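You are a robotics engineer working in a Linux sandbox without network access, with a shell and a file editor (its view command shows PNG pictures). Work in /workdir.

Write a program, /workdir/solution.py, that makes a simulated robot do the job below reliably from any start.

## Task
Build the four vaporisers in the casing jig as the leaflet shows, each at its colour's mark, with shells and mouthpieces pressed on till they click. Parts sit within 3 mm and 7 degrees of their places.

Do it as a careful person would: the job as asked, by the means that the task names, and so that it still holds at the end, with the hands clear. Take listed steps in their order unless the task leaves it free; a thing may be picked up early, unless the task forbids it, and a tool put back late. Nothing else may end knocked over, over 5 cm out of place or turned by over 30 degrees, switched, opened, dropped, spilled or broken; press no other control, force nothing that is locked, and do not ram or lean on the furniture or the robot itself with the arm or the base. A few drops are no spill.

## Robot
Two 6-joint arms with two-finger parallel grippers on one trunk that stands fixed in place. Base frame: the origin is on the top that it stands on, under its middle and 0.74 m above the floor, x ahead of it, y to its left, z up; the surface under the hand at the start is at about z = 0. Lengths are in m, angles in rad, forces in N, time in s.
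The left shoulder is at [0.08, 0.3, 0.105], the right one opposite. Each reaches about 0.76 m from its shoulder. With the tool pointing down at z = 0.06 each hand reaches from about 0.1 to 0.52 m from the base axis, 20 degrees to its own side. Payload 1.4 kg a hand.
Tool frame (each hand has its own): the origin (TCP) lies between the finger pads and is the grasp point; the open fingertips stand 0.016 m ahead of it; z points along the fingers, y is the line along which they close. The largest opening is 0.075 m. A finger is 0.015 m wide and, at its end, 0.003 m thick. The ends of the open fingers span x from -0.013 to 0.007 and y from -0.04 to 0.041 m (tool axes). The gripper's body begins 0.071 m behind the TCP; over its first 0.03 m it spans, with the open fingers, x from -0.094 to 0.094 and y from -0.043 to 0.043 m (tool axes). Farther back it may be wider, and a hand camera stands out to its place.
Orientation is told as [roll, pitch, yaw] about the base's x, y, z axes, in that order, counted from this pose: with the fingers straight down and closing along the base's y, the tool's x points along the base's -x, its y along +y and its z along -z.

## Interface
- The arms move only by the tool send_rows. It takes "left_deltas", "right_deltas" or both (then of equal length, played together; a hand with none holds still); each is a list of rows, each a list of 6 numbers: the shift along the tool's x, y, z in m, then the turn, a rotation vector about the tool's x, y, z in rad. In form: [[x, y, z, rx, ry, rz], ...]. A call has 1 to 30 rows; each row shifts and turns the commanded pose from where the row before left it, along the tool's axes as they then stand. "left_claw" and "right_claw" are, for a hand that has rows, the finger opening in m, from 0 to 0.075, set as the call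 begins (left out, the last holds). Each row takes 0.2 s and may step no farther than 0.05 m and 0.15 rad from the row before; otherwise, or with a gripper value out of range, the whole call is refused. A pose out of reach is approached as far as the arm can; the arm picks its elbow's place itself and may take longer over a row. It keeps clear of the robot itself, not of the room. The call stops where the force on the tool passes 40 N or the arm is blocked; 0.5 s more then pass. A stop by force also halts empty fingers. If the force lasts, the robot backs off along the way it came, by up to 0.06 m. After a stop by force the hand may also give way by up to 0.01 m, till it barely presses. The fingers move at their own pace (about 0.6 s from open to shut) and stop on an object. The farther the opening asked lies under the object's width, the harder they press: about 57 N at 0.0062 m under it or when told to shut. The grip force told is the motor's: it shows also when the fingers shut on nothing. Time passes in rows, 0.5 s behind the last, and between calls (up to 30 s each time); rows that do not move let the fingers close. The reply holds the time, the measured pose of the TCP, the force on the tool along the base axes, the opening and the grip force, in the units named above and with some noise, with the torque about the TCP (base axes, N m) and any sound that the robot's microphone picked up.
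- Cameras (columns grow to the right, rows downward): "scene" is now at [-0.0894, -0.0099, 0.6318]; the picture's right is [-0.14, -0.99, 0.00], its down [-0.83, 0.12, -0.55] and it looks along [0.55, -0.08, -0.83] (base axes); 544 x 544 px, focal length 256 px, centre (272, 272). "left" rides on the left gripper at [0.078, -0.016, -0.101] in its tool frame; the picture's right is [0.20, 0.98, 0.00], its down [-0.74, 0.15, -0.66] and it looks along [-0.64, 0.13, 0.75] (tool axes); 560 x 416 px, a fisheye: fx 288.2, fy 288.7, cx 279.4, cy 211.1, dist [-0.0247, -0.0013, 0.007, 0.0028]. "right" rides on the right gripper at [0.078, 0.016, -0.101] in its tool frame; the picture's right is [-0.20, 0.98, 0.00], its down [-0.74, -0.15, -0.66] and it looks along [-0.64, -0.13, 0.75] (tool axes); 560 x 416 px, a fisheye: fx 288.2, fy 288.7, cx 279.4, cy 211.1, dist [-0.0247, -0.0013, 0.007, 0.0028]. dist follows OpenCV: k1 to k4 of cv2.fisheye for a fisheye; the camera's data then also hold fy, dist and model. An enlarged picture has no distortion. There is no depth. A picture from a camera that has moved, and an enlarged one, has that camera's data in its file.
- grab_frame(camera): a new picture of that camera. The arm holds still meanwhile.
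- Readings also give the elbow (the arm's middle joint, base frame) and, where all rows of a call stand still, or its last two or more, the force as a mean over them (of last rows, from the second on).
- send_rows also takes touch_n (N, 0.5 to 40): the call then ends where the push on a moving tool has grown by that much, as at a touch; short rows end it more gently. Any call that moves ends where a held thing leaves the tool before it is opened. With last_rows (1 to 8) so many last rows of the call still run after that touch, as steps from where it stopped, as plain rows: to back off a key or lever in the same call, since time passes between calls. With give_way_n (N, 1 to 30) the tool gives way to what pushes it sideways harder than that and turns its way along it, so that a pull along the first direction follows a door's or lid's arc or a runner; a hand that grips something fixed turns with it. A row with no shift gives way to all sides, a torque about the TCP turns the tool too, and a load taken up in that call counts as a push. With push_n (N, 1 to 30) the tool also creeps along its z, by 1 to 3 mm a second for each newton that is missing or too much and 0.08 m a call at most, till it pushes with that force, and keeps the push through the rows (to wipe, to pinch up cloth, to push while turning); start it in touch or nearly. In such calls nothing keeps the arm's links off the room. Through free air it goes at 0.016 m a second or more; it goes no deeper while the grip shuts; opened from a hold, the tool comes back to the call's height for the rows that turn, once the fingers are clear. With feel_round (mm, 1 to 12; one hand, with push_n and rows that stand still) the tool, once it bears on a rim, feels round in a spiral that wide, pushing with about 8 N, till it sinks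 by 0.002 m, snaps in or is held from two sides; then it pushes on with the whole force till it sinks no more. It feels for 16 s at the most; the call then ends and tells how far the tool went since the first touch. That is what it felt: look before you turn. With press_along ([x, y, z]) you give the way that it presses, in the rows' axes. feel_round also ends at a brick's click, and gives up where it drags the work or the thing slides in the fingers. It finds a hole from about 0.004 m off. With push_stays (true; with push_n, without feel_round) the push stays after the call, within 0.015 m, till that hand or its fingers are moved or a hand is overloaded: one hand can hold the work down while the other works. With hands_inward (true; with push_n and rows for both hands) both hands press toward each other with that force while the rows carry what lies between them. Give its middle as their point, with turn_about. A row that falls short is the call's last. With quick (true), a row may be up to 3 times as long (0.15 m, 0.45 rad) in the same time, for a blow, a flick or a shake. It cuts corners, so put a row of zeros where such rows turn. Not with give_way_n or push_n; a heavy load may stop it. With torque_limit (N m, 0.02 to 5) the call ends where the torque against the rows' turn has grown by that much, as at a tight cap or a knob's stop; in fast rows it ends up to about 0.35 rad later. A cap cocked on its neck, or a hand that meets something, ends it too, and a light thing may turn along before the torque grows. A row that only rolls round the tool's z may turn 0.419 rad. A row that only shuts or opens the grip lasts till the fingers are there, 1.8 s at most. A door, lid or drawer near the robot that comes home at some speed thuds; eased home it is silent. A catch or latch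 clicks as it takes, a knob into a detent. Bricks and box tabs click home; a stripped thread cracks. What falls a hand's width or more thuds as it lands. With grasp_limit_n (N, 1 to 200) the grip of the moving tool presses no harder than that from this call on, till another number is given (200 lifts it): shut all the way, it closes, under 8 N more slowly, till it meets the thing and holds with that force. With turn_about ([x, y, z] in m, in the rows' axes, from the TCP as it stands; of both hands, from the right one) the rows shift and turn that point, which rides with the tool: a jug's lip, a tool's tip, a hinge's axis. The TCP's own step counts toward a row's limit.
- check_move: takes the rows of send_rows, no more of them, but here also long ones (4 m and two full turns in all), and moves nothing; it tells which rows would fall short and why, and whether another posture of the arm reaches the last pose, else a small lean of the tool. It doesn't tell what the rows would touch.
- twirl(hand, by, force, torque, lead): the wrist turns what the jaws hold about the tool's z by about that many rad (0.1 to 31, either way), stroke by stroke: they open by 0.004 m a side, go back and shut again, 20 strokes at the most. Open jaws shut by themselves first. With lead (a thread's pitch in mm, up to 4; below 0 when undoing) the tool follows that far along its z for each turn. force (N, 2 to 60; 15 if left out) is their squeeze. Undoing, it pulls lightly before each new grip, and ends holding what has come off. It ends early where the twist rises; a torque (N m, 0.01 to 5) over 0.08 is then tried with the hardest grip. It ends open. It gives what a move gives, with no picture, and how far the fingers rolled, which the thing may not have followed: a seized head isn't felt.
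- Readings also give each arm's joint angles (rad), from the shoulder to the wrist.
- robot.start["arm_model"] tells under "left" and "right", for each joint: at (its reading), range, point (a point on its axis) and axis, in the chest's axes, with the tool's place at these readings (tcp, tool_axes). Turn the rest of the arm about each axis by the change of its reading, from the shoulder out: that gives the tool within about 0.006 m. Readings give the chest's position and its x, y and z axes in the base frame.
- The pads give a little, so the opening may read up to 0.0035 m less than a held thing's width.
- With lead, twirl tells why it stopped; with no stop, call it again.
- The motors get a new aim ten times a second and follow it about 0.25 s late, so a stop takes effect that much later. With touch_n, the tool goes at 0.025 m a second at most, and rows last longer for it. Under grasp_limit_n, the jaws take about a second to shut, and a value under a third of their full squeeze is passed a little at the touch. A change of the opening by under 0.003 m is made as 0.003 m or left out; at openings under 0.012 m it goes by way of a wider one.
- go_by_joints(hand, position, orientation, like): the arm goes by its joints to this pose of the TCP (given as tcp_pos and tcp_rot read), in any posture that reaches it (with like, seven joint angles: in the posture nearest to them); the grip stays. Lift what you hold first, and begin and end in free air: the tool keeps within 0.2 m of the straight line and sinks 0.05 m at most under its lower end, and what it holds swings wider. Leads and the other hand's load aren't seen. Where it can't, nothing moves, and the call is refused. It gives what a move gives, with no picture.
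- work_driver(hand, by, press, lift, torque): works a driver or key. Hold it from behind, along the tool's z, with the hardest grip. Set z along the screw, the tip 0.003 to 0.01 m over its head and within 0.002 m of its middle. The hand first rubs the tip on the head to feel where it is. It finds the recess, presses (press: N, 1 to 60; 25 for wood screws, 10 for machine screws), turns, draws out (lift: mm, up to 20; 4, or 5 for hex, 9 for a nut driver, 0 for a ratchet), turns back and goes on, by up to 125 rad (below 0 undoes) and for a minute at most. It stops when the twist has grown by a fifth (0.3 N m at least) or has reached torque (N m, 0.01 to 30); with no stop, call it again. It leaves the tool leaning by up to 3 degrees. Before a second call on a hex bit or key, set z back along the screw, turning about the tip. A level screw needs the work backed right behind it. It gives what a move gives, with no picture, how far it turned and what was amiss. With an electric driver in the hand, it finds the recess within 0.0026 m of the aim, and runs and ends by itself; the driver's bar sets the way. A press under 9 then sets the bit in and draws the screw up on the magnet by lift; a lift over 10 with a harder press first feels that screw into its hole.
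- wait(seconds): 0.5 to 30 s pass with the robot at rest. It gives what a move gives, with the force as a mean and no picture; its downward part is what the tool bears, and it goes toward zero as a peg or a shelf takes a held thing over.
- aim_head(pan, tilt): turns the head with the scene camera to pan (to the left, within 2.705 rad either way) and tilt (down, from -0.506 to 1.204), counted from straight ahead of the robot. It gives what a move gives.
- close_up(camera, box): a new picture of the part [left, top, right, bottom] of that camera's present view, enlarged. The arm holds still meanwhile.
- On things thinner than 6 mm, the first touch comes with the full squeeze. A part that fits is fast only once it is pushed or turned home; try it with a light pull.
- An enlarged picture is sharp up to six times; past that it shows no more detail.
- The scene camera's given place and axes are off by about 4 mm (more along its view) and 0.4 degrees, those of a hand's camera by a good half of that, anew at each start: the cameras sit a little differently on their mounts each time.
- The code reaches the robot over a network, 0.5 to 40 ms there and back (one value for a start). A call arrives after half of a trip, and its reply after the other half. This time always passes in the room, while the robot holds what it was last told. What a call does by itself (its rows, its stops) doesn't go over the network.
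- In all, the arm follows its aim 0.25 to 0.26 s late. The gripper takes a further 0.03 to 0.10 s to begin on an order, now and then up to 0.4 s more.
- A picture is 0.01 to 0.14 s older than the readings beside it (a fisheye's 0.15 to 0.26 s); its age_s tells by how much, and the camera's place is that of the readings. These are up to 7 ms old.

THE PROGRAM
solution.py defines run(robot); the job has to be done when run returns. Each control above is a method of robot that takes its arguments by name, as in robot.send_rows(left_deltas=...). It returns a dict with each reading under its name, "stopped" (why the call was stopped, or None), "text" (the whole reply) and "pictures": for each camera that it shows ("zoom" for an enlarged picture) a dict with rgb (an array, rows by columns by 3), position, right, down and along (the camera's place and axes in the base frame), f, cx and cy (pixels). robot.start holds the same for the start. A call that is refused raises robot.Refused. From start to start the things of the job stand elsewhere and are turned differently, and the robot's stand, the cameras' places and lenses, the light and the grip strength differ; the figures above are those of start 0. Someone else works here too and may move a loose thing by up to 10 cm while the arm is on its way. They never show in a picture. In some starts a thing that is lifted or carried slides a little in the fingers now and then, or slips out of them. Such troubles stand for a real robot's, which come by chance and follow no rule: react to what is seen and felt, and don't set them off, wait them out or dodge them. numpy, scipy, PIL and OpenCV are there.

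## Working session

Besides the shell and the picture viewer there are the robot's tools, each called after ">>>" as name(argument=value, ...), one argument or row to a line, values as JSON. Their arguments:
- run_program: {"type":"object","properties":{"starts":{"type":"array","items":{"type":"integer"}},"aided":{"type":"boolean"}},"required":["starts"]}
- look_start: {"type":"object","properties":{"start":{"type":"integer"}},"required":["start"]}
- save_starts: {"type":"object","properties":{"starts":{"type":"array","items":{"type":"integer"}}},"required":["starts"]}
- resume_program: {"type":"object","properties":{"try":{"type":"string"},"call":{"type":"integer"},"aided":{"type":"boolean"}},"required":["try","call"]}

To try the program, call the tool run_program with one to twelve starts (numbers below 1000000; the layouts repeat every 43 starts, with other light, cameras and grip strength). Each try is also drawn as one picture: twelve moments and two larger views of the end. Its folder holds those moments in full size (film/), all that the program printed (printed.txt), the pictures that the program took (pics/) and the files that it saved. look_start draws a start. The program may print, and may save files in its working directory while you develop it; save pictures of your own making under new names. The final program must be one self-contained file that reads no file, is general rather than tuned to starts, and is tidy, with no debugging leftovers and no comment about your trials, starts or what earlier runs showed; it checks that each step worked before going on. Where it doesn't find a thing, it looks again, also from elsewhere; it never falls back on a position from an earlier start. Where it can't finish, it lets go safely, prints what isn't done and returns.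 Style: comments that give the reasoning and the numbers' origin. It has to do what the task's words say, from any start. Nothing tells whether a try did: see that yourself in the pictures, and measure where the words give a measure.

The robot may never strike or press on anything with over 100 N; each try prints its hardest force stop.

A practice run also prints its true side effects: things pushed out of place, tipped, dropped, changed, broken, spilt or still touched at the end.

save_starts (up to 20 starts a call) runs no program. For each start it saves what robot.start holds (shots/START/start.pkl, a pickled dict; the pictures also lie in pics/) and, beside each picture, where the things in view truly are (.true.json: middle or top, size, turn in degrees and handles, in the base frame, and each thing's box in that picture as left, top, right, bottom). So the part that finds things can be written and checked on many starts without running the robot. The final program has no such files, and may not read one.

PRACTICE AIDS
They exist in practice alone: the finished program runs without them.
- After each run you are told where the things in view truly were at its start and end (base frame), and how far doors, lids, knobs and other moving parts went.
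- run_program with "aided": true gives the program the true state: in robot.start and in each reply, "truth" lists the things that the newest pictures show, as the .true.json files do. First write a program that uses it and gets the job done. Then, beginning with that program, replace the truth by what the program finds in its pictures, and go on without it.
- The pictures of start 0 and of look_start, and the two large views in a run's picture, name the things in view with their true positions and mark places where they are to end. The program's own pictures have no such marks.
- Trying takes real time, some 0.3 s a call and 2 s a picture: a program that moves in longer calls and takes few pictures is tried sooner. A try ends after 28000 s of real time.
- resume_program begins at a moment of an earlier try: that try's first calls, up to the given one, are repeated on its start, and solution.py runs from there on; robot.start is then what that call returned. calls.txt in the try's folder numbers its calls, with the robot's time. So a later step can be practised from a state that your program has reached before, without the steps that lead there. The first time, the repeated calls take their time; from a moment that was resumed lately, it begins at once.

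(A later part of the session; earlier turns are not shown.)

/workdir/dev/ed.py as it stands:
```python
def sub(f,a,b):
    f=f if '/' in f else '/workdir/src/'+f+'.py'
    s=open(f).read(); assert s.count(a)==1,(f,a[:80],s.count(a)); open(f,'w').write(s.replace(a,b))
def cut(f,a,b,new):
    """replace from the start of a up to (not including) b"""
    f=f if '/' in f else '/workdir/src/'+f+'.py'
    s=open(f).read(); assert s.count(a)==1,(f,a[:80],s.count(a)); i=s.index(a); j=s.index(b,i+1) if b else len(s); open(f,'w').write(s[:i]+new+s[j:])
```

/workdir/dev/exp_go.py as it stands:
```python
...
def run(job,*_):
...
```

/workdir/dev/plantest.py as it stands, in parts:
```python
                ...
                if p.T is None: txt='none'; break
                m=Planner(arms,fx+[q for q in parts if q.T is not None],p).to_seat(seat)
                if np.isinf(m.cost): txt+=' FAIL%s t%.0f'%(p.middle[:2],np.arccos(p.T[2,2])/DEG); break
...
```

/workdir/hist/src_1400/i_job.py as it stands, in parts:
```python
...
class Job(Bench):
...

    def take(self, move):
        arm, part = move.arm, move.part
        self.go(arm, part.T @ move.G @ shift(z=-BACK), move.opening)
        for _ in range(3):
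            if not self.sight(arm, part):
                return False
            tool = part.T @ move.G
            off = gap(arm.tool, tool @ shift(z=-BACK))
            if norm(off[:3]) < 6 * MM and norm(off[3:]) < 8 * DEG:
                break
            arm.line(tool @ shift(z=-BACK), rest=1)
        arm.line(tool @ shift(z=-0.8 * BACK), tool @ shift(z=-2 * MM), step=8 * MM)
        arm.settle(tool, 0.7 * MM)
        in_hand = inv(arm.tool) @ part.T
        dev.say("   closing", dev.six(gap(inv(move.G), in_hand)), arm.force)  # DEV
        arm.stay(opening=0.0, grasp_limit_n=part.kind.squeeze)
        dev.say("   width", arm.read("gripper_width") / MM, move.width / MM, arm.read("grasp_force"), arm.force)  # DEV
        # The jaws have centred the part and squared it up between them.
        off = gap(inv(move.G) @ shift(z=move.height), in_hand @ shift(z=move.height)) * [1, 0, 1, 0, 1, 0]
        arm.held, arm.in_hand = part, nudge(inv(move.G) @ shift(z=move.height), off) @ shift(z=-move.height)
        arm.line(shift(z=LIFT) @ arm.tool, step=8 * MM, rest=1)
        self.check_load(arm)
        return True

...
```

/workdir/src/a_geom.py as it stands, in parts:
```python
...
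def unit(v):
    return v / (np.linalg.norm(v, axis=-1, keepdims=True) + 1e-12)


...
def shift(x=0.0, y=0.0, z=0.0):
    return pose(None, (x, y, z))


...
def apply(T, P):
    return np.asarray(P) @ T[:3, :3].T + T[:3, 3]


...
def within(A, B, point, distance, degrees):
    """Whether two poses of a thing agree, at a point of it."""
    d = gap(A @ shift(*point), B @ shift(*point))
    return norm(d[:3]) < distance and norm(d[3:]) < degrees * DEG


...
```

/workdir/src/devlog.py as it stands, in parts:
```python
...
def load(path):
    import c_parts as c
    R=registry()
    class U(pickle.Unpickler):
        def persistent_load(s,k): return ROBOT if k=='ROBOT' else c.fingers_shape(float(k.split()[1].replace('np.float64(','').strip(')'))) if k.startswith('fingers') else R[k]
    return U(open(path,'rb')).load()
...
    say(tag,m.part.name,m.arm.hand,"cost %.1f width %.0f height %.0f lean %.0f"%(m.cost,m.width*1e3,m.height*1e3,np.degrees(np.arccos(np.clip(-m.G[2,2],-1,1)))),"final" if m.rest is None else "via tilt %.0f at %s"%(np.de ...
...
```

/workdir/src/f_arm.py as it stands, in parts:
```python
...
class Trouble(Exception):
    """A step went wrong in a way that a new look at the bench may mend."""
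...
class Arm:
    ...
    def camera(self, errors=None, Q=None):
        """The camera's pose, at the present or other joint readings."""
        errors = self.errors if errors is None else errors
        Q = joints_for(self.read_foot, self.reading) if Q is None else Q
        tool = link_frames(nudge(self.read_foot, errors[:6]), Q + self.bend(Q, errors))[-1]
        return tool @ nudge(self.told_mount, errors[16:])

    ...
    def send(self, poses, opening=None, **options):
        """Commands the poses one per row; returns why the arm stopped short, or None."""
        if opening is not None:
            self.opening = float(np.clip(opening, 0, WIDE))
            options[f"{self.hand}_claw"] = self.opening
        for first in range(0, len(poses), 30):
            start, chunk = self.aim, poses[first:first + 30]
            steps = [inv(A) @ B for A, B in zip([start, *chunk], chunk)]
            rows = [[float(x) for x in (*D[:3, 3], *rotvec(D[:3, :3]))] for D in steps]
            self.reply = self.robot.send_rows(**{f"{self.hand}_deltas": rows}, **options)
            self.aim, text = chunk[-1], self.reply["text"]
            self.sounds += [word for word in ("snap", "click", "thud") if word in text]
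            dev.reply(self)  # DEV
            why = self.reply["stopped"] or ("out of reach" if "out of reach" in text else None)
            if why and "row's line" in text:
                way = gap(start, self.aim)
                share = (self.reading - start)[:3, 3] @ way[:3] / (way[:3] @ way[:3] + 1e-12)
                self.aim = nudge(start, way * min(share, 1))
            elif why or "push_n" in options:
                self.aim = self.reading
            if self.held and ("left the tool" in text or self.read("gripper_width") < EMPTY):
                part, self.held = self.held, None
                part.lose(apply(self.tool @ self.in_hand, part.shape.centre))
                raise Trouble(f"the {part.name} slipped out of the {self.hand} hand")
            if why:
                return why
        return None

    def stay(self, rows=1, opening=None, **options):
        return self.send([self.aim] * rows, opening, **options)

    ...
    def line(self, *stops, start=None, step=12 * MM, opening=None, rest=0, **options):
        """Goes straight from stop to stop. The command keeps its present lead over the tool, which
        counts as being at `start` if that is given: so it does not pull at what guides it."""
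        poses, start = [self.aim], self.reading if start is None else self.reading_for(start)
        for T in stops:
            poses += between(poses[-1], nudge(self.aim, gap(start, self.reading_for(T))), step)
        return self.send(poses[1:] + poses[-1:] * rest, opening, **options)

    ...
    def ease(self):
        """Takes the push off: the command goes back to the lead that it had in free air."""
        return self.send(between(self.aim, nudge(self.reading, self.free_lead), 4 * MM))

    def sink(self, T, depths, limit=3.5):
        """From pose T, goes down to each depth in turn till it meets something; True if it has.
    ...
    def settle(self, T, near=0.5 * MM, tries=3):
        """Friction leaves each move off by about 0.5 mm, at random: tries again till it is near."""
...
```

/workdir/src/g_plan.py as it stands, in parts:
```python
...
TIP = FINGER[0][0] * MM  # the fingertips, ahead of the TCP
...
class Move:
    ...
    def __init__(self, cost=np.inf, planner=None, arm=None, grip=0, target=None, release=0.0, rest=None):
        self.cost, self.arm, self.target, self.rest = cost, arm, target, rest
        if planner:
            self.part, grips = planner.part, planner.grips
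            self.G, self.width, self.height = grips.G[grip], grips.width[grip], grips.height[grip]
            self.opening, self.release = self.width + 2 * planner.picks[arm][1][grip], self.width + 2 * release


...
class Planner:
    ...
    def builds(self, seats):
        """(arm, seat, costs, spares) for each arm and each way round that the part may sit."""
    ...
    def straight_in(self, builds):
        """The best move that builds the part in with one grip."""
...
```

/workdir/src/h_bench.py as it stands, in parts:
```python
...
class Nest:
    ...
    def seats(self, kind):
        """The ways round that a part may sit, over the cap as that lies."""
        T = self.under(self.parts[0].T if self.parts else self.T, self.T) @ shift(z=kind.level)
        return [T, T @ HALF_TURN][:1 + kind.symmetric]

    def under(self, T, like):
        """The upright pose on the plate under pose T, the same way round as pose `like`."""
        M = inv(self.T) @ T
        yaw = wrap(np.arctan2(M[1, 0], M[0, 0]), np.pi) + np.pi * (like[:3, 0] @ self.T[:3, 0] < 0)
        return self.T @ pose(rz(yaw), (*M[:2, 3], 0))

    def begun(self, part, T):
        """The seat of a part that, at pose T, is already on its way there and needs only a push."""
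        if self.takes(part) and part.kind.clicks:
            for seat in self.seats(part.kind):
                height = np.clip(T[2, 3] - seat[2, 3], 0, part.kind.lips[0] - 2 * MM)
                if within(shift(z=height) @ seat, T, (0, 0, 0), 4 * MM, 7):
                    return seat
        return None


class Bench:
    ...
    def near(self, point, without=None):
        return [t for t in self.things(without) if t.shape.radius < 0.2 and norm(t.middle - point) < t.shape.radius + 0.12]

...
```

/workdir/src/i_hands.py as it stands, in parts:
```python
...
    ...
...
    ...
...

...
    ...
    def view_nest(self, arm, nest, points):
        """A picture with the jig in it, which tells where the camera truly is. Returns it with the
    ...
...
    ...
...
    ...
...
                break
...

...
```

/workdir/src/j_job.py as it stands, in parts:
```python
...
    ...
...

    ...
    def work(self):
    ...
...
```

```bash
                weights *= 1 + 5 * around(part.last_seen, 0.12)
                weights += 3 * around(part.last_seen, 0.04)
        weights += sum(8 * around(P, 0.02) for P in patches)
        for _ in range(looks):
            if not self.missing():
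                return
            point = cells[(np.exp(-0.5 * (cdist(cells, cells) / 0.04) ** 2) @ weights).argmax()]
            close = around(point, 0.11) > 0.6
            arm = self.go_and_see(point, (0.21, 0.3), cells[close], weights[close],
                                  self.things() + self.robot_screens()[1::2], HIGH)
            weights *= 1 - 0.6 * around(point, 0.04)
            if arm:
                view, screens = arm.look(cells[close]), self.robot_screens() + arm.screens()
                for part in self.loose():
                    if norm(part.middle - point) < 0.11 and self.gone(view, screens, part):
                        part.lose()
                for askew in (False, True):
                    self.search(view, screens, norm(point - view.C[:3, 3]), self.missing(), askew)
                weights[close & in_sight(view, view.C, cells, self.things() + screens)] *= 0.15
                dev.scene(view, self.parts, screens)  # DEV
''')
sub('h_bench','HIGH = 95 * MM','NARROW = 14 * MM  # fingers this close hide little from their camera\nHIGH = 95 * MM')
sub('h_bench','(40 * MM, 14 * MM)[min(mounted, 1)]','NARROW if mounted else 40 * MM')
E
cat > src/i_hands.py <<'E'
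from h_bench import *  # DEV


# ---------------------------------------------------------------------------
# Handling: taking a part, setting it down, and building it in.
# ---------------------------------------------------------------------------
# Where a part that catches on an edge is tried next, in mm along and across the camera's
# view. Along it the pictures tell least.
PECKS = np.array([(0, 0), (0, 0), (1.2, 0), (-1.2, 0), (0, 0.9), (0, -0.9), (2.3, 0), (-2.3, 0),
                  (1.2, 1.2), (-1.2, -1.2), (1.2, -1.2), (-1.2, 1.2)]) * MM


class Hands(Bench):
    # -- Loose parts ------------------------------------------------------------

    def fit_loose(self, arm, part, margin):
        view = arm.look(apply(part.T, part.shape.corners), margin)
        T, others = part.T, self.near(part.middle, part)
        if not part.kind.symmetric:
            marks = [facing(view, part, arm.find(view, part.shape, way, part.doubt, others, trust=np.inf),
                            others + arm.screens()) for way in (T, T @ HALF_TURN)]
            dev.say("   facing %.2f %.2f" % tuple(marks))  # DEV
            T = T @ HALF_TURN if marks[1] > marks[0] + 0.03 else T
        fit = arm.find(view, part.shape, T, part.doubt, others, trust=0.75)
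        dev.fit(view, fit, part.name)  # DEV
        dev.say("   sharp %.2f surprise %.1f" % (fit.sharpness, fit.surprise), dev.six(gap(T, fit.world)))  # DEV
        return fit

    def sight(self, arm, part, margin=16 * MM):
        """Finds where this arm will meet a loose part. One that lies as was thought has a support
        of 0.75 or more; otherwise it is sought all round that place, in any pose."""
        believed = Thing(part.name, part.shape, part.T)
        fit = self.fit_loose(arm, part, margin)
        if fit.support < 0.75:
            view = arm.look(apply(part.T, part.shape.corners), 70 * MM)
            for askew in (False, True):
                part.lose(believed.middle)
                self.search(view, self.robot_screens() + arm.screens(), norm(believed.middle - view.C[:3, 3]), [part], askew)
                dev.scene(view, [part], self.parts)  # DEV
                if part.T is not None:
                    fit = max(fit, self.fit_loose(arm, part, margin), key=lambda f: f.sharpness)
                if fit.support > 0.75:
                    break
        if fit.support < 0.6:
            self.misread.append(believed)
            part.lose(believed.middle)
            raise Trouble(f"the {part.name} is not where it was seen")
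        part.T, part.doubt = fit.world, fit.doubt + spread(1, 0.5)

    # -- The part in the hand ---------------------------------------------------

    def feel_load(self, arm, view, others):
        """Measures how the held part sits in the fingers; True if that worked.

        It can slide down between them, and swing about the line that they close along. Each fit
        starts from the grip, since errors along the line of sight would add up from fit to fit.
        """
        M, back = inv(arm.mount), inv(view.C)
        others = [(t.shape, back @ t.T) for t in others] + [(arm.screens()[0].shape, M)]
        pinch, down = TIP / 2 * UP, np.r_[-arm.tool[2, :3] * [1, 0, 1], 0, 0, 0]

        def fit_from(T, shifts, turns, slide, slack):
            lever = np.eye(6)
            lever[:3, 3:] = -skew(T[:3, 3] - pinch)
            prior = lever @ spread(shifts, turns) @ lever.T + np.outer(down, down) * slide ** 2
            return Fit(view, arm.load, M @ T, turn6(M[:3, :3]) @ prior @ turn6(M[:3, :3]).T, others, slack)

        fit = fit_from(arm.gripped, [1.2, 0.5, 1.2], [1, 2.5, 1], 1.5 * MM, 5 * MM)
        if fit.support < 0.75:
            swung = [shift(*pinch) @ pose(ry(a * DEG)) @ shift(*-pinch) @ arm.in_hand for a in (0, -15, 15, -35, 35)]
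            loose = max((fit_from(T, [4, 0.7, 4], [2, 10, 2], 4 * MM, 12 * MM) for T in swung), key=lambda f: f.sharpness)
            dev.say("   tight %.2f %.2f loose %.2f %.2f" % (fit.support, fit.sharpness, loose.support, loose.sharpness))  # DEV
            if loose.support > 0.55 and loose.sharpness > fit.sharpness + 0.08:
                fit, arm.gripped = loose, arm.mount @ loose.T
        dev.say("   in hand", dev.six(gap(arm.gripped, arm.mount @ fit.T)), "step", dev.six(gap(arm.in_hand, arm.mount @ fit.T)))  # DEV
        view.load_fit = fit  # DEV
        if fit.support > 0.5:
            arm.in_hand = arm.mount @ fit.T
        return fit.support > 0.5

    def check_load(self, arm):
        view = arm.look(apply(arm.carried, arm.load.corners), 14 * MM)
        seen = self.feel_load(arm, view, self.near(arm.tool[:3, 3]))
        dev.fit(view, view.load_fit, "held")  # DEV
        return seen

    @staticmethod
    def shifted(move):
        """Whether the part has moved in the fingers by more than the move's clearances allow for."""
        return not within(move.G, inv(move.arm.in_hand), TIP * UP, 4 * MM, 6)

    def take(self, move, lift):
        """Grips and lifts a part; leaves it alone if it turns out to lie otherwise than was planned for."""
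        arm, part, planned = move.arm, move.part, move.part.T
        self.go(arm, planned @ move.G @ shift(z=-BACK), move.opening)
        self.sight(arm, part)
        if not within(planned, part.T, part.shape.centre, 7 * MM, 9):
            return
        tool = part.T @ move.G
        blocked = arm.line(tool @ shift(z=-0.8 * BACK), tool @ shift(z=-2 * MM), step=8 * MM) or norm(arm.force) > 9
        if not blocked:
            arm.settle(tool, 0.7 * MM)
            pinched = inv(arm.tool) @ part.T @ shift(z=move.height)
            dev.say("   closing", dev.six(gap(inv(move.G), inv(arm.tool) @ part.T)), arm.force)  # DEV
            arm.stay(opening=0.0, grasp_limit_n=part.kind.squeeze)
        width = arm.read("gripper_width")
        dev.say("   width %.1f of %.1f" % (width / MM, move.width / MM), arm.read("grasp_force"), arm.force)  # DEV
        if blocked or not move.width / 2 < width < move.width + 3 * MM:
            arm.stay(opening=move.opening)
            arm.line(arm.tool @ shift(z=-BACK), step=8 * MM, rest=1)
            part.doubt = part.doubt + spread(2, 2)
            raise Trouble(f"the fingers missed the {part.name}")
        # The jaws have centred the part and squared it up between them.
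        meant = inv(move.G) @ shift(z=move.height)
        arm.gripped = arm.in_hand = nudge(meant, gap(meant, pinched) * [1, 0, 1, 0, 1, 0]) @ shift(z=-move.height)
        arm.held, arm.load = part, part.shape
        if part.kind is SEAL:  # the whole of it gives, by as much as its boss does
            scale = 1 + ((width + 0.4 * MM) / move.width - 1) * np.abs(move.G[:3, 1])
            arm.load = Shape([piece.scaled(scale) for piece in part.shape.pieces], spacing=1.5 * MM)
        if lift:
            arm.line(shift(z=LIFT) @ arm.tool, step=8 * MM, rest=1)
            if not self.check_load(arm):
                raise Trouble(f"the {part.name} does not sit in the fingers as it should")

    @staticmethod
    def let_go(move):
        arm = move.arm
        move.part.T, arm.held = arm.carried, None
        arm.stay(opening=move.release)
        if arm.read("gripper_width") < move.release - 2 * MM:  # a finger bears on something and would drag it along
            arm.stay(opening=move.width + 2 * MM)
        arm.line(arm.tool @ shift(z=-BACK), step=8 * MM, rest=1)

    def set_down(self, move):
        """Lowers the held part till it touches, lets it go, and sees how it has come to rest."""
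        arm, part = move.arm, move.part
        self.go(arm, shift(z=LIFT) @ move.target @ inv(arm.in_hand))
        height = 3 * MM if self.check_load(arm) else LIFT
        if self.shifted(move):
            return
        dev.checkpoint("over place " + part.name, self)  # DEV
        over = shift(z=height) @ move.target @ inv(arm.in_hand)
        arm.line(over, step=8 * MM)
        arm.settle(over, 1.5 * MM)
        arm.sink(arm.tool, np.arange(2 * MM, height + 12 * MM, 1.5 * MM), 2.5)
        arm.ease()
        self.let_go(move)
        part.T, part.doubt, part.clicked = move.rest, spread([2.5, 2.5, 0.7], [1, 1, 4]), False
        self.sight(arm, part, 25 * MM)

    def abandon(self, arm):
        """The last resort: lowers the held part onto whatever is under it, and opens the hand."""
        part = arm.held
        low = min(apply(arm.carried, arm.load.corners)[:, 2].min(), arm.tool[2, 3])
        arm.line(shift(z=-low - 5 * MM) @ arm.tool, step=5 * MM, touch_n=8)
        arm.held = None
        part.lose(arm.carried[:3, 3])
        arm.stay(opening=arm.read("gripper_width") + 12 * MM)
        arm.line(shift(z=LIFT) @ arm.tool @ shift(z=-BACK), step=8 * MM, rest=1)

    # -- Parts in the jig -------------------------------------------------------

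    def view_nest(self, arm, nest, points):
        """A picture with the jig in it, which tells where the camera truly is. Returns it with the
        move from true poses to the poses that this arm has to go to for them."""
        view = arm.look(np.vstack([points, nest.T[:3, 3]]), 42 * MM)
        fit = arm.find(view, JIG, self.jig.T, np.zeros((6, 6)), self.things(self.jig))
        view.jig_fit = fit  # DEV
        dev.say("   jig", dev.six(gap(self.jig.T, fit.world)), "sd", dev.six(np.sqrt(np.diag(fit.doubt))))  # DEV
        local = fit.world @ inv(self.jig.T) if fit.support > 0.5 else np.eye(4)
        view.C = inv(local) @ view.C
        view.screens = [Thing(t.name, t.shape, inv(local) @ t.T) for t in arm.screens()]
        return view, local

    def measure(self, view, nest, part, T, doubt, slack=4 * MM):
        """Fits a part that stands in a nest; doubt is in its own axes."""
        inside = nest.parts[2] if part.kind is SEAL else None
        others = [Thing(t.name, open_shell(t.paint), t.T) if t is inside else t for t in self.near(T[:3, 3], part)]
        R = turn6(T[:3, :3])
        fit = locate(view, part.shape, T, R @ doubt @ R.T + spread(0.25, 0.15), others + view.screens, slack)
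        fit.mark = facing(view, part, fit, others + view.screens) if part.kind is CORE else 0.0
        return fit

    def seated(self, view, nest, part):
        """Whether a part sits in its place in the nest; if so, notes just how."""
        kind, seat = part.kind, nest.seats(part.kind)[0]
        doubt = spread([1.2, 1.2, 1], [2, 2, 2.5] if kind is CORE else [0.7, 0.7, 2.5])
        fit = self.measure(view, nest, part, seat, doubt)
        dev.fit(view, [view.jig_fit, fit], "built")  # DEV
        dev.say("   built", dev.own(seat, fit.world), "mark %.2f" % fit.mark, dev.truth(part.name))  # DEV
        if kind is SEAL and dev.CFG.get("TRUST_SEAL"):  # DEV
            part.T, part.doubt = seat, doubt  # DEV
            return True  # DEV
        if fit.support < 0.5 or not within(seat, fit.world, part.shape.centre, 3.5 * MM, 6):
            return False
        if kind is CORE and self.measure(view, nest, part, seat @ HALF_TURN, doubt).mark > fit.mark + 0.1:
            return False
        part.T = shift(z=seat[2, 3] - fit.world[2, 3]) @ fit.world
        part.doubt = spread([0.5, 0.5, 0.8], [0.8, 0.8, 0.8] if kind is CORE else [0.3, 0.3, 0.8])
        return True

    def aim(self, move, nest):
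        """Looks at the held part and at what it goes onto. For each of its lips, returns the
        pose that this arm has to bring it down to for it to pass."""
        arm, kind = move.arm, move.part.kind
        view, local = self.view_nest(arm, nest, apply(arm.carried, arm.load.corners))
        if not self.feel_load(arm, view, self.near(nest.T[:3, 3])):
            raise Trouble(f"the {move.part.name} does not sit in the fingers as it should")
        fits = [view.jig_fit, view.load_fit]  # DEV
        goals = []
        # A shell goes over the core, which may lean, and then onto the cap.
        for lip, k in zip(kind.lips, {CAP: [None], CORE: [0], SHELL: [1, 0], SEAL: [2], MOUTHPIECE: [2]}[kind]):
            T, level = nest.T, 0.0
            if k is not None:
                base = nest.parts[k]
                fit = self.measure(view, nest, base, base.T, base.doubt)
                fits.append(fit)  # DEV
                dev.say("   base", dev.six(gap(base.T, fit.world)))  # DEV
                if fit.count > 80 and fit.support < 0.3:
                    dev.fit(view, fits, "aim")  # DEV
                    raise Trouble(f"the {base.name} is no longer in its place")
                T, level = fit.world if fit.support > 0.55 else base.T, base.kind.level
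            edge = T @ shift(z=kind.level + lip - level)
            goals.append(local @ shift(z=edge[2, 3] - lip - nest.T[2, 3]) @ nest.under(edge, move.target))
        dev.fit(view, fits, "aim")  # DEV
        return goals

    def depths(self, move, lip):
        """The steps down from 2 mm over a lip: short ones past it, then on till the part must have met
        its seat. Fingers that open inside the shell wedge in it, so with a seal they stay over its rim."""
        kind, end = move.part.kind, -4.5 * MM
        if lip != kind.lips[-1]:
            end = lip - 5.5 * MM
        elif kind is SEAL:
            fingers = placed(inv(move.arm.in_hand), hand_balls(move.release, 1))
            end = max(lip + MM - (fingers[:, 2] - fingers[:, 3]).min(), -MM)
        steps, total = np.r_[3, 4.5, 6, 8:30:2] * MM, lip + 2 * MM - end
        return [*steps[steps < total - 0.7 * MM], total]

    @staticmethod
    def press(arm, point):
        """Presses harder and harder till it clicks; True if it has. Such fits take up to 30 N."""
        for _ in range(14):
            if "snap" in arm.sounds or arm.force[2] > 34 or arm.bear(point, 4):
                break
            dev.say("      press", dev.six(gap(pose(arm.carried[:3, :3], point), arm.carried)), arm.force.round(1), arm.sounds)  # DEV
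        return "snap" in arm.sounds

    def pass_lip(self, move, nest, goals, k):
        """Brings the held part down past its k-th lip; past the last, it goes on till it is home."""
        arm, kind = move.arm, move.part.kind
        lip, last, presses = kind.lips[k], k == len(kind.lips) - 1, 0
        for tried, peck in enumerate(PECKS):
            height = gap(goals[k], arm.carried)[2]
            if tried or height > lip - 2 * MM:
                guard = dict(touch_n=12) if height > lip + 30 * MM else {}
                if tried:
                    arm.line(shift(z=max(lip - height, 0)) @ arm.tool, step=4 * MM)
                if arm.line(shift(z=lip + 4 * MM) @ goals[k] @ inv(arm.in_hand), step=5 * MM, rest=1, **guard):
                    break
                if tried % 2 == 0 or tried == 1:
                    goals = self.aim(move, nest)
                along = unit((goals[k] - arm.camera())[:3, 3] * [1, 1, 0])
                over = shift(*peck[0] * along + peck[1] * np.cross(UP, along) + (lip + 2 * MM) * UP) @ goals[k] @ inv(arm.in_hand)
                arm.line(over)
                arm.settle(over)
                dev.say("   peck", tried, dev.own(goals[k], arm.carried), arm.force)  # DEV
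                met = arm.sink(over, self.depths(move, lip))
            else:  # it was gripped where it already stood
                met = not last or arm.sink(arm.tool, np.arange(2 * MM, max(height, 0) + 5 * MM, 2 * MM))
            height = gap(goals[k], arm.carried)[2]
            dev.say("   lowered", met, "lip %.1f" % (lip / MM), dev.own(goals[k], arm.carried), arm.force)  # DEV
            # Heights are seen to about 2 mm.
            if not met or height < min(lip - 2.3 * MM, 5 * MM if last else np.inf):
                if not (last and kind.clicks) or self.press(arm, goals[k][:3, 3]):
                    return goals
                presses += 1
            arm.ease()
            if presses == 2:
                break
        raise Trouble(f"the {move.part.name} does not go home")

    def build_in(self, move, nest):
        """Puts the held part in its place, lets it go and checks it."""
        arm, part, kind = move.arm, move.part, move.part.kind
        begun = nest.begun(part, arm.carried) is not None
        if not begun:
            self.go(arm, shift(z=kind.rise + HOVER) @ move.target @ inv(arm.in_hand))
        dev.checkpoint("hover " + part.name, self)  # DEV
        try:
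            goals = self.aim(move, nest)
            if self.shifted(move) and not begun:
                return
            arm.sounds = []
            for k in range(len(kind.lips)):
                goals = self.pass_lip(move, nest, goals, k)
        except Trouble:
            nest.doubtful = True
            if arm.held:
                arm.ease()
                arm.line(shift(z=kind.rise + HOVER - gap(move.target, arm.carried)[2]) @ arm.tool, step=6 * MM, rest=1)
            raise
        part.clicked = kind.clicks
        arm.ease()
        dev.versus(arm, "in")  # DEV
        self.let_go(move)
        view, _ = self.view_nest(arm, nest, apply(move.target, part.shape.corners))
        if not self.seated(view, nest, part):
            nest.doubtful = True
            part.lose()
            raise Trouble(f"the {part.name} is not seen in its place")
        nest.parts.append(part)
        dev.checkpoint("built " + part.name, self)  # DEV

    def inspect(self, nest):
        """Finds out with a hand's camera what truly stands in a nest. A part is taken to have left
        its place only if two views say so."""
        kind = nest.kind or MOUTHPIECE
        corners = apply(nest.seats(kind)[0], next(iter(kind.shapes.values())).corners)
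        points = np.vstack([corners[::len(corners) // 30], apply(self.jig.T, JIG.points[::40])])
        others = [t for t in self.things(self.jig) if t not in nest.parts]
        for last in (False, True):
            arm = self.go_and_see(corners.mean(0), (0.17, 0.22), points, self.rng.random(len(points)), others)
            if arm is None:
                raise Trouble("no hand can look at the jig")
            view, _ = self.view_nest(arm, nest, corners)
            part = next((p for p in self.missing() if nest.takes(p)), None)
            if part and self.on_its_way(view, nest, part):
                break
            if not nest.parts or self.seated(view, nest, nest.parts[-1]):
                if part is None or last:
                    break
            elif last:
                nest.parts.pop().lose()
                while nest.parts and not self.seated(view, nest, nest.parts[-1]):
                    nest.parts.pop().lose()
        nest.doubtful = False

    def on_its_way(self, view, nest, part):
        """Seeks a missing part in its seat and on the way down to it; True if it is there."""
        kind = part.kind
        if self.seated(view, nest, part):
            if part.clicked or not kind.clicks:
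                nest.parts.append(part)
            return True
        heights = np.arange(3 * MM, kind.lips[0] + 4 * MM, (3 + 3 * (kind is SHELL)) * MM)
        ways = [pose(rx(a * DEG)) @ turn for a in ((0,) if kind is SHELL else (0, 15, -15))
                for turn in [np.eye(4), HALF_TURN][:2 - kind.symmetric]]
        fits = [self.measure(view, nest, part, nest.seats(kind)[0] @ shift(z=height) @ way, spread(2.5, 6), 5 * MM)
                for height in heights for way in ways]
        fit = max(fits, key=lambda f: f.sharpness + f.mark)
        dev.fit(view, fit, "on its way")  # DEV
        dev.say("   at", dev.own(nest.seats(kind)[0], fit.world))  # DEV
        if fit.support > 0.7:
            part.T, part.doubt, part.clicked = fit.world, spread(1.5, 2), False
        return fit.support > 0.7
E
git status >/dev/null 2>&1; rm src/i_job.py
cat > src/j_job.py <<'E'
from i_hands import *  # DEV


# ---------------------------------------------------------------------------
# The job: what to do next, and what to do when that goes wrong.
# ---------------------------------------------------------------------------
class Job(Hands):
    TRIES = 12  # so many troubles with one nest, and it is left as it is
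    PATIENCE = 40  # the same for the whole job
    ROUNDS = 400  # a job without troubles takes about 70

    def __init__(self, robot):
        super().__init__(robot)
        self.move, self.nest = None, None  # the move under way, and the nest that it is made for
        self.checked = None  # the step at which stock was last taken; None after a trouble
        self.fumbles = 0  # troubles with the part that is now in the hand

    def step(self):
        """The first of the leaflet's steps that is not done, and the nests that still need it."""
        nests = [nest for nest in self.nests if nest.kind and nest.troubles < self.TRIES]
        nests = [nest for nest in nests if nest in dev.choose(self)]  # DEV
        step = min((len(nest.parts) for nest in nests), default=len(STEPS))
        return step, [nest for nest in nests if len(nest.parts) == step]

    def take_stock(self):
        """Finds out anew where everything is."""
        view, screens = self.survey()
        for nest in self.nests:
            if nest.doubtful or any(nest.takes(part) and part.last_seen is not None
                                    and norm((part.last_seen - nest.T[:3, 3])[:2]) < 0.04 for part in self.missing()):
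                self.inspect(nest)
        sought = self.missing()
        patches = self.search(view, screens, 0.75, sought)
        for part in sought:
            if part.T is not None and any(t.shape is part.shape and norm(t.middle - part.middle) < 10 * MM for t in self.misread):
                patches.append(part.middle)
                part.lose()
        dev.scene(view, self.parts, screens)  # DEV
        for arm in self.arms:
            if not arm.calibrated:
                self.calibrate(arm)
        step, nests = self.step()
        needed = any(nest.takes(part) for nest in nests for part in self.missing())
        if self.missing():
            self.scout(view, screens, patches, 10 if needed else 5 * bool(nests))
        self.checked = step
        dev.checkpoint("stock", self)  # DEV

    def planner(self, part, width=0.0):
        return Planner(self.arms, self.things(), part, self.zone, width)

    def in_the_way(self, nest, part):
        """Whether another loose part is where this one has to come down."""
        seat, kind = nest.seats(part.kind)[0], part.kind
        points = np.vstack([apply(shift(z=z) @ seat, part.shape.points[::5]) for z in np.linspace(0, kind.rise + HOVER, 5)])
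        others = [other for other in self.loose() if other is not part]
        return room_among(others, np.c_[points, np.zeros(len(points))]).min() < 2 * MM

    def seats_for(self, part):
        return next(nest for nest in self.nests if part.paint in (nest.colour, WHITE)).seats(part.kind)

    def choose(self, nests):
        """The best move for one of these nests. Where there is none, one that makes room."""
        options, crowded = [], []
        for nest in nests:
            for part in [part for part in self.loose() if nest.takes(part)]:
                planner, seat = self.planner(part), nest.begun(part, part.T)
                if seat is not None:
                    move = planner.straight_in(planner.builds([seat]))
                else:
                    move = Move() if self.in_the_way(nest, part) else planner.to_seat(nest.seats(part.kind))
                if np.isfinite(move.cost):
                    options.append((move.cost + 0.3 * (move.arm is not self.out), move, nest))
                else:
                    crowded.append((nest, part, nest.T[:3, 3] if planner.can_pick() else part.middle))
            if options and not nest.kind.coloured:  # any of the like parts will do for any nest
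                break
        if options:
            return min(options, key=lambda option: option[0])[1:]
        for reach in (0.06, 0.11):
            for nest, part, spot in crowded:
                for other in sorted(self.loose(), key=lambda other: norm((other.middle - spot)[:2])):
                    if other is not part and norm((other.middle - spot)[:2]) < reach + other.shape.radius:
                        move = self.planner(other).aside(self.seats_for(other), [part.middle, nest.T[:3, 3]])
                        if np.isfinite(move.cost):
                            return move, nest
        for nest in nests:
            nest.troubles += 3
        raise Trouble(f"no {nests[0].kind.name} that is still needed can be {'gripped' if crowded else 'found'}")

    def deliver(self):
        """Brings the held part to where it was meant for. If it has slid, that is planned anew;
        after a trouble it is set down, so that stock can be taken."""
        arm, part, nest = self.move.arm, self.move.part, self.nest
        if self.fumbles > 3:
            return self.abandon(arm)
        if self.fumbles or (self.shifted(self.move) and nest.begun(part, arm.carried) is None):
            planner, move = self.planner(part, self.move.width), Move()
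            if nest.takes(part) and not self.fumbles and not self.in_the_way(nest, part):
                move = planner.to_seat(nest.seats(part.kind))
            if np.isinf(move.cost):
                move = planner.aside(self.seats_for(part), [nest.T[:3, 3]])
            # Failing all else, it goes back to where it was taken from.
            self.move = move if np.isfinite(move.cost) else Move(0, planner, arm, -1, part.T, 3 * MM, part.T)
            dev.move(self.move, "REPLAN")  # DEV
        if self.move.rest is None:
            self.build_in(self.move, nest)
        else:
            self.set_down(self.move)

    def advance(self):
        """Does the next thing that there is to do; False when nothing is left."""
        if self.out and self.out.held:
            self.deliver()
            return True
        self.move, self.nest, self.fumbles = None, None, 0
        step, nests = self.step()
        if step != self.checked:
            self.take_stock()
        elif nests:
            self.move, self.nest = self.choose(nests)
            dev.move(self.move, "MOVE")  # DEV
            self.take(self.move, lift=self.nest.begun(self.move.part, self.move.part.T) is None)
        else:
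            return False
        return True

    def work(self):
        troubles = 0
        for _ in range(self.ROUNDS):
            try:
                if troubles > self.PATIENCE or not self.advance():
                    return
            except (Trouble, self.robot.Refused, ValueError, cv2.error) as trouble:
                dev.trouble(trouble, self)  # DEV
                print(f"Looking again: {trouble}.")
                troubles, self.checked = troubles + 1, None
                if self.move:
                    self.fumbles += 1
                    self.nest.troubles += 1
                    if self.move.part.T is not None:
                        self.move.part.failed.append((self.move.arm, self.move.G))

    def close(self):
        """Leaves the hands empty and clear, and tells what is not done."""
        for _ in range(3):
            try:
                if self.out and self.out.held:
                    self.abandon(self.out)
                self.park()
            except (Trouble, self.robot.Refused) as trouble:
                print(f"While parking: {trouble}.")
        undone = [f"{COLOURS[nest.colour]} from its {nest.kind.name} on" for nest in self.nests if nest.kind]
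        if not self.nests:
            print("Not done: the jig was not found.")
        else:
            print(f"Not done: {'; '.join(undone)}." if undone else "All four vaporisers are built.")


def run(robot):
    job = Job(robot)
    job.unfold()
    job.work()
    job.close()
E
python3 - <<'E'
import sys; sys.path.insert(0,'/workdir/dev')
from ed import *
cut('devlog','_probe={}','def versus','''def move(m,tag):
    say(tag,m.part.name,m.arm.hand,"cost %.1f width %.0f height %.0f lean %.0f"%(m.cost,m.width*1e3,m.height*1e3,np.degrees(np.arccos(np.clip(-m.G[2,2],-1,1)))),"final" if m.rest is None else "via tilt %.0f at %s"%(np.degrees(np.arccos(np.clip(m.target[2,2],-1,1))),(m.rest[:2,3]*1e3).round()))
def trouble(t,job):
    import traceback
    say('TROUBLE',t)
    if type(t).__name__!='Trouble': say(traceback.format_exc())
''')
sub('devlog',"if not CFG.get('VERSUS'): return","if arm.held.kind.name not in CFG.get('VERSUS',()): return")
sub('devlog',"def checkpoint(tag,*state):\n    if ON and CFG.get('CHECK',1):","def checkpoint(tag,*state):\n    if ON and CFG.get('CHECK',1) and ROBOT is not None:")
sub('/workdir/dev/stub.py','devlog as dev, i_job','devlog as dev, j_job')
sub('/workdir/dev/stub.py','i_job.run','j_job.run')
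open('/workdir/dev/exp_go.py','w').write('from j_job import *\ndef run(job,*_):\n    for a in job.arms: a.reply=dict(a.reply,**{k:v for k,v in job.robot.start.items() if k.startswith(a.hand)})\n    job.work(); job.close()\n')
E
cp dev/stub.py solution.py; cd src && python3 -c "import j_job" && python3 -m pyflakes *.py 2>&1 | grep -v "import \*\|may be undefined" | head
```

```text
python3.13: No module named pyflakes
```

```bash
cd /workdir && python3 - <<'E'
import sys; sys.path.insert(0,'/workdir/dev')
from ed import *
open('/workdir/dev/exp_go.py','w').write('from j_job import *\ndef run(job,*_):\n    job.work(); job.close()\n')
sub('g_plan','''        self.cost, self.arm, self.target, self.rest = cost, arm, target, rest
''','''        self.cost, self.arm, self.target, self.rest = cost, arm, target, rest
        self.begun = False  # the part stands on its seat already, and is not to be lifted
''')
sub('j_job','''                    move = planner.straight_in(planner.builds([seat]))
''','''                    move = planner.straight_in(planner.builds([seat]))
                    move.begun = True
''')
sub('j_job','''(self.shifted(self.move) and nest.begun(part, arm.carried) is None)''','self.shifted(self.move)')
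sub('j_job','''self.take(self.move, lift=self.nest.begun(self.move.part, self.move.part.T) is None)''','self.take(self.move)')
sub('j_job','nest.begun(part, part.T)','nest.begun(part)')
cut('h_bench','    def begun(self, part, T):','        return None\n\n\nclass Bench','''    def begun(self, part):
        """The seat of a part that is already on its way there, and needs only a push."""
        for seat in self.seats(part.kind) if part.kind.clicks else ():
            height = np.clip(part.T[2, 3] - seat[2, 3], 0, part.kind.lips[0] - 2 * MM)
            if within(shift(z=height) @ seat, part.T, (0, 0, 0), 4 * MM, 7):
                return seat
''')
sub('i_hands','def take(self, move, lift):','def take(self, move):')
sub('i_hands','        if lift:\n','        if not move.begun:\n')
sub('i_hands','return not within(move.G, inv(move.arm.in_hand), TIP * UP, 4 * MM, 6)','return not move.begun and not within(move.G, inv(move.arm.in_hand), TIP * UP, 4 * MM, 6)')
sub('i_hands','''        begun = nest.begun(part, arm.carried) is not None
        if not begun:
''','''        if not move.begun:
''')
sub('i_hands','''            goals = self.aim(move, nest)
            if self.shifted(move) and not begun:
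                return
            arm.sounds = []
            for k in range(len(kind.lips)):
                goals = self.pass_lip(move, nest, goals, k)
''','''            goals = self.aim(move, nest, kind.lips)
            if self.shifted(move):
                return
            arm.sounds = []
            for k in range(len(kind.lips)):
                self.pass_lip(move, nest, goals, kind.lips[k:])
''')
cut('i_hands','    def aim(self, move, nest):','    def depths','''    def aim(self, move, nest, lips):
        """Looks at the held part and at what it goes onto. For each of the lips, returns the pose
        that this arm has to bring it down towards for it to pass."""
        arm, kind = move.arm, move.part.kind
        view, local = self.view_nest(arm, nest, apply(arm.carried, arm.load.corners))
        if not self.feel_load(arm, view, self.near(nest.T[:3, 3])):
            raise Trouble(f"the {move.part.name} does not sit in the fingers as it should")
        fits = [view.jig_fit, view.load_fit]  # DEV
        goals = {}
        for lip in lips:
            edge = nest.T @ shift(z=lip)
            # A shell goes over the core, which may lean, and only then onto the cap.
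            base = next((part for part in nest.parts[2::-1] if kind is not SHELL or lip > 0.02 or part.kind is CAP), None)
            if base:
                fit = self.measure(view, nest, base, base.T, base.doubt)
                fits.append(fit)  # DEV
                dev.say("   base", dev.six(gap(base.T, fit.world)))  # DEV
                if fit.count > 80 and fit.support < 0.3 and not move.begun:
                    dev.fit(view, fits, "aim")  # DEV
                    raise Trouble(f"the {base.name} is no longer in its place")
                edge = (fit.world if fit.support > 0.55 else base.T) @ shift(z=kind.level + lip - base.kind.level)
            goals[lip] = local @ shift(z=edge[2, 3] - lip - nest.T[2, 3]) @ nest.under(edge, move.target)
        dev.fit(view, fits, "aim")  # DEV
        return goals

''')
cut('i_hands','    def pass_lip','    def build_in','''    def pass_lip(self, move, nest, goals, lips):
        """Brings the held part down past the first of its lips; past the last, on till it is home."""
        arm, kind = move.arm, move.part.kind
        lip, last, presses = lips[0], len(lips) == 1, 0
        for tried, peck in enumerate(PECKS):
            height = gap(goals[lip], arm.carried)[2]
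            if tried == 0 and height < lip - 2 * MM:  # it was gripped where it already stood
                met = not last or arm.sink(arm.tool, np.arange(2 * MM, max(height, 0) + 5 * MM, 2 * MM))
            else:
                if height < lip - 2 * MM:
                    arm.line(shift(z=lip - height) @ arm.tool, step=4 * MM)
                guard = dict(touch_n=12) if height > lip + 30 * MM else {}
                if arm.line(shift(z=lip + 4 * MM) @ goals[lip] @ inv(arm.in_hand), step=5 * MM, rest=1, **guard):
                    break
                if tried < 2 or tried % 2 == 0:
                    goals.update(self.aim(move, nest, lips))
                along = unit((goals[lip] - arm.camera())[:3, 3] * [1, 1, 0])
                offset = peck[0] * along + peck[1] * np.cross(UP, along) + (lip + 2 * MM) * UP
                over = shift(*offset) @ goals[lip] @ inv(arm.in_hand)
                arm.line(over)
                arm.settle(over)
                dev.say("   peck", tried, dev.own(goals[lip], arm.carried), arm.force)  # DEV
                met = arm.sink(over, self.depths(move, lip))
            height = gap(goals[lip], arm.carried)[2]
            dev.say("   lowered", met, "lip %.1f" % (lip / MM), dev.own(goals[lip], arm.carried), arm.force)  # DEV
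            # Heights are seen to about 2 mm.
            if not met or height < min(lip - 2.3 * MM, 5 * MM if last else np.inf):
                if not (last and kind.clicks) or self.press(arm, goals[lip][:3, 3]):
                    return
                presses += 1
            arm.ease()
            if presses == 2:
                break
        raise Trouble(f"the {move.part.name} does not go home")

''')
E
cat > dev/cfg.py <<'E'
LIMIT=1000; NESTS={0:[1],2:[2],10:[3],11:[0]}; VERSUS=('top seal',); TRUST_SEAL=1
E
cd src && python3 -c "import j_job" && cd .. && sed -i 's/Planner(arms,fx+\[q for q in parts if q.T is not None\],p).to_seat(seat)/Planner(arms,fx+[q for q in parts if q.T is not None],p,lambda P,m:True).to_seat([seat,seat@HALF_TURN][:1+kind.symmetric])/' dev/plantest.py && OMP_NUM_THREADS=1 OPENBLAS_NUM_THREADS=1 python3 dev/plantest.py 0 | cut -c1-220
```

```text
end cap 316 0.09; core 1440 0.23; shell 1680 0.28; top seal 228 0.12; mouthpiece 718 0.23; 
start 0 [ 0.25 -0.06]
   end c l0.3 w38 a0 | l-0.2 w24 a0 | r-0.2 w24 a0 | none
   core l2.6 w18 a66>t0>l0.0 w18 a12 | r0.0 w18 a12 | r0.0 w18 a12 | r0.6 w32 a12
   shell l5.4 w38 a42>t0>l0.3 w24 a12 | l0.6 w24 a12 | r2.7 w38 a54>t0>r0.3 w24 a12 | l5.4 w38 a90>t90>l2.5 w38 a48>t0>r0.4 w24 a12
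   top s l1.4 w10 a6 | r1.5 w10 a6 | r1.8 w16 a6 | r1.9 w16 a0
   mouth r6.2 w38 a90>t111>r3.6 w38 a60>t24>r0.2 w10 a12 | r3.8 w38 a60>t24>r0.1 w10 a12 | r6.4 w38 a114>t111>r3.5 w38 a72>t24>r0.1 w10 a12 | r4.0 w38 a60>t24>r0.2 w10 a12
   time 74
```

>>> run_program(
  starts=[0,2,10,11],
  aided=true,
)

```text
start 0: the program ran to its end; ended at 376 s after 301 calls; force stops 0; side effects: none; picture: runs/016_start0/film.png
truly, at the start (base frame, m): red end cap middle [0.228, 0.257, 0.009], turned -19.0 degrees; padded core middle [0.332, 0.035, 0.028], turned -4.0 degrees; top seal middle [0.137, 0.041, 0.007], turned 33.0 degrees; yellow end cap middle [0.429, 0.241, 0.009], turned -80.0 degrees; padded core middle [0.496, -0.335, 0.04], turned 162.0 degrees; top seal middle [0.155, -0.162, 0.007], turned -119.0 degrees; blue end cap middle [0.142, -0.107, 0.009], turned -76.0 degrees; top seal middle [0.435, -0.059, 0.007], turned 117.0 degrees; purple end cap middle [0.085, -0.011, 0.009], turned 29.0 degrees; padded core middle [0.072, -0.095, 0.04], turned -180.0 degrees; top seal middle [0.153, -0.255, 0.007], turned 76.0 degrees; red shell middle [0.366, 0.114, 0.012], turned -145.0 degrees; red mouthpiece middle [0.375, -0.23, 0.01], turned 26.0 degrees; yellow shell middle [0.195, 0.197, 0.037], turned -115.0 degrees; yellow mouthpiece middle [0.33, -0.293, 0.01], turned -97.0 degrees; blue shell middle [0.195, 0.12, 0.012], turned -9.0 degrees
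truly, at the end (base frame, m): red end cap middle [0.228, 0.257, 0.009], turned -19.0 degrees; padded core middle [0.332, 0.035, 0.028], turned -4.0 degrees; top seal middle [0.253, -0.029, 0.087], turned 90.0 degrees; yellow end cap middle [0.253, -0.029, 0.015], turned -91.0 degrees; top seal middle [0.155, -0.162, 0.007], turned -119.0 degrees; blue end cap middle [0.142, -0.107, 0.009], turned -76.0 degrees; padded core middle [0.163, -0.359, 0.04], turned -82.0 degrees; top seal middle [0.435, -0.059, 0.007], turned 117.0 degrees; purple end cap middle [0.085, -0.011, 0.009], turned 29.0 degrees; padded core middle [0.072, -0.095, 0.04], turned -180.0 degrees; top seal middle [0.153, -0.255, 0.007], turned 76.0 degrees; red shell middle [0.366, 0.114, 0.012], turned -145.0 degrees; red mouthpiece middle [0.375, -0.23, 0.01], turned 26.0 degrees; yellow shell middle [0.253, -0.029, 0.053], turned -91.0 degrees; yellow mouthpiece middle [0.253, -0.029, 0.1], turned 90.0 degrees; blue shell middle [0.195, 0.12, 0.012], turned -9.0 degrees
Not done: red from its end cap on; blue from its end cap on; purple from its end cap on.

start 2: the program ran to its end; ended at 443 s after 358 calls; force stops 0; side effects: none; picture: runs/016_start2/film.png
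truly, at the start (base frame, m): red end cap middle [0.435, 0.343, 0.009], turned -72.0 degrees; padded core middle [0.222, 0.175, 0.04], turned -59.0 degrees; top seal middle [0.357, 0.058, 0.007], turned 40.0 degrees; yellow end cap middle [0.174, 0.008, 0.009], turned -172.0 degrees; padded core middle [0.368, -0.003, 0.04], turned -170.0 degrees; top seal middle [0.401, -0.339, 0.007], turned 2.0 degrees; blue end cap middle [0.354, 0.126, 0.009], turned 145.0 degrees; padded core middle [0.435, 0.224, 0.04], turned -36.0 degrees; top seal middle [0.112, -0.008, 0.007], turned -121.0 degrees; purple end cap middle [0.206, 0.089, 0.009], turned 119.0 degrees; padded core middle [0.263, 0.085, 0.046], turned 105.0 degrees; top seal middle [0.15, -0.272, 0.007], turned -105.0 degrees; red shell middle [0.476, 0.147, 0.037], turned -116.0 degrees; red mouthpiece middle [0.413, -0.15, 0.01], turned 117.0 degrees; yellow shell middle [0.185, 0.252, 0.012], turned -143.0 degrees; yellow mouthpiece middle [0.322, -0.195, 0.01], turned -74.0 degrees
truly, at the end (base frame, m): red end cap middle [0.435, 0.343, 0.009], turned -72.0 degrees; padded core middle [0.337, 0.045, 0.016], turned 24.0 degrees; top seal middle [0.357, 0.058, 0.007], turned 40.0 degrees; yellow end cap middle [0.174, 0.008, 0.009], turned -172.0 degrees; padded core middle [0.368, -0.003, 0.04], turned -170.0 degrees; blue end cap middle [0.303, 0.009, 0.015], turned 90.0 degrees; padded core middle [0.303, 0.009, 0.049], turned -90.0 degrees; top seal middle [0.112, -0.008, 0.007], turned -121.0 degrees; purple end cap middle [0.206, 0.089, 0.009], turned 119.0 degrees; padded core middle [0.263, 0.085, 0.046], turned 105.0 degrees; top seal middle [0.15, -0.272, 0.007], turned -105.0 degrees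; red shell middle [0.476, 0.147, 0.037], turned -116.0 degrees; red mouthpiece middle [0.413, -0.15, 0.01], turned 117.0 degrees; yellow shell middle [0.185, 0.252, 0.012], turned -143.0 degrees; yellow mouthpiece middle [0.322, -0.195, 0.01], turned -74.0 degrees; blue shell middle [0.303, 0.009, 0.053], turned -90.0 degrees
Looking again: the blue shell does not go home.
Not done: red from its end cap on; yellow from its end cap on; purple from its end cap on.

start 10: the program ran to its end; ended at 423 s after 339 calls; force stops 0; side effects: none; picture: runs/016_start10/film.png
truly, at the start (base frame, m): red end cap middle [0.093, 0.033, 0.009], turned 63.0 degrees; padded core middle [0.368, 0.142, 0.04], turned -96.0 degrees; top seal middle [0.157, -0.03, 0.007], turned 164.0 degrees; yellow end cap middle [0.138, 0.107, 0.009], turned 52.0 degrees; padded core middle [0.072, 0.156, 0.04], turned 133.0 degrees; top seal middle [0.432, -0.149, 0.007], turned 89.0 degrees; blue end cap middle [0.224, 0.202, 0.009], turned 77.0 degrees; padded core middle [0.267, -0.021, 0.046], turned 150.0 degrees; top seal middle [0.199, 0.019, 0.007], turned -73.0 degrees; purple end cap middle [0.49, 0.37, 0.009], turned 21.0 degrees; padded core middle [0.351, 0.042, 0.015], turned 89.0 degrees; top seal middle [0.227, 0.108, 0.007], turned -22.0 degrees; red shell middle [0.477, 0.215, 0.012], turned 164.0 degrees; red mouthpiece middle [0.346, -0.136, 0.01], turned -158.0 degrees; yellow shell middle [0.308, 0.344, 0.012], turned -40.0 degrees; yellow mouthpiece middle [0.484, -0.162, 0.01], turned 100.0 degrees
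truly, at the end (base frame, m): red end cap middle [0.093, 0.033, 0.009], turned 63.0 degrees; padded core middle [0.368, 0.142, 0.04], turned -96.0 degrees; top seal middle [0.303, -0.053, 0.087], turned -89.0 degrees; yellow end cap middle [0.138, 0.107, 0.009], turned 52.0 degrees; padded core middle [0.072, 0.156, 0.04], turned 133.0 degrees; top seal middle [0.432, -0.149, 0.007], turned 89.0 degrees; blue end cap middle [0.224, 0.202, 0.009], turned 77.0 degrees; padded core middle [0.303, -0.053, 0.049], turned -89.0 degrees; top seal middle [0.199, 0.019, 0.007], turned -73.0 degrees; purple end cap middle [0.303, -0.053, 0.015], turned -89.0 degrees; padded core middle [0.351, 0.042, 0.015], turned 89.0 degrees; top seal middle [0.227, 0.108, 0.007], turned -22.0 degrees; red shell middle [0.477, 0.215, 0.012], turned 164.0 degrees; red mouthpiece middle [0.346, -0.136, 0.01], turned -158.0 degrees; yellow shell middle [0.308, 0.344, 0.012], turned -40.0 degrees; yellow mouthpiece middle [0.484, -0.162, 0.01], turned 100.0 degrees
Looking again: the purple shell slipped out of the left hand.
Looking again: the right arm stopped on its way: out of reach.
Looking again: the right arm stopped on its way: out of reach.
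Looking again: the right arm stopped on its way: out of reach.
Looking again: the right arm stopped on its way: out of reach.
Not done: red from its end cap on; yellow from its end cap on; blue from its end cap on.

start 11: the program ran to its end; ended at 432 s after 332 calls; force stops 0; side effects: none; picture: runs/016_start11/film.png
truly, at the start (base frame, m): red end cap middle [0.153, 0.065, 0.009], turned -164.0 degrees; padded core middle [0.31, 0.252, 0.04], turned -91.0 degrees; top seal middle [0.097, 0.062, 0.007], turned 79.0 degrees; yellow end cap middle [0.432, -0.008, 0.009], turned 30.0 degrees; padded core middle [0.378, -0.279, 0.04], turned -88.0 degrees; top seal middle [0.286, -0.407, 0.007], turned -67.0 degrees; blue end cap middle [0.001, 0.212, 0.009], turned -103.0 degrees; padded core middle [0.104, -0.149, 0.04], turned -117.0 degrees; top seal middle [0.133, 0.002, 0.007], turned -163.0 degrees; purple end cap middle [0.182, -0.085, 0.009], turned 51.0 degrees; padded core middle [0.18, -0.233, 0.04], turned 6.0 degrees; top seal middle [0.114, -0.05, 0.007], turned 136.0 degrees; red shell middle [0.395, 0.18, 0.012], turned -26.0 degrees; red mouthpiece middle [0.435, -0.221, 0.01], turned 114.0 degrees; yellow shell middle [0.199, 0.195, 0.012], turned -5.0 degrees; yellow mouthpiece middle [0.327, -0.211, 0.01], turned 55.0 degrees
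truly, at the end (base frame, m): red end cap middle [0.253, 0.083, 0.015], turned 90.0 degrees; padded core middle [0.253, 0.084, 0.049], turned -89.0 degrees; top seal middle [0.097, 0.062, 0.007], turned 79.0 degrees; yellow end cap middle [0.432, -0.008, 0.009], turned 30.0 degrees; padded core middle [0.378, -0.279, 0.04], turned -88.0 degrees; top seal middle [0.286, -0.407, 0.007], turned -67.0 degrees; blue end cap middle [0.001, 0.212, 0.009], turned -103.0 degrees; padded core middle [0.104, -0.149, 0.04], turned -117.0 degrees; top seal middle [0.253, 0.083, 0.087], turned 91.0 degrees; purple end cap middle [0.182, -0.085, 0.009], turned 51.0 degrees; padded core middle [0.18, -0.233, 0.04], turned 6.0 degrees; top seal middle [0.114, -0.05, 0.007], turned 136.0 degrees; red shell middle [0.253, 0.083, 0.053], turned 91.0 degrees; red mouthpiece middle [0.253, 0.083, 0.1], turned 91.0 degrees; yellow shell middle [0.199, 0.195, 0.012], turned -5.0 degrees; yellow mouthpiece middle [0.327, -0.211, 0.01], turned 55.0 degrees
Looking again: the red end cap is not seen in its place.
Not done: yellow from its end cap on; blue from its end cap on; purple from its end cap on.
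```

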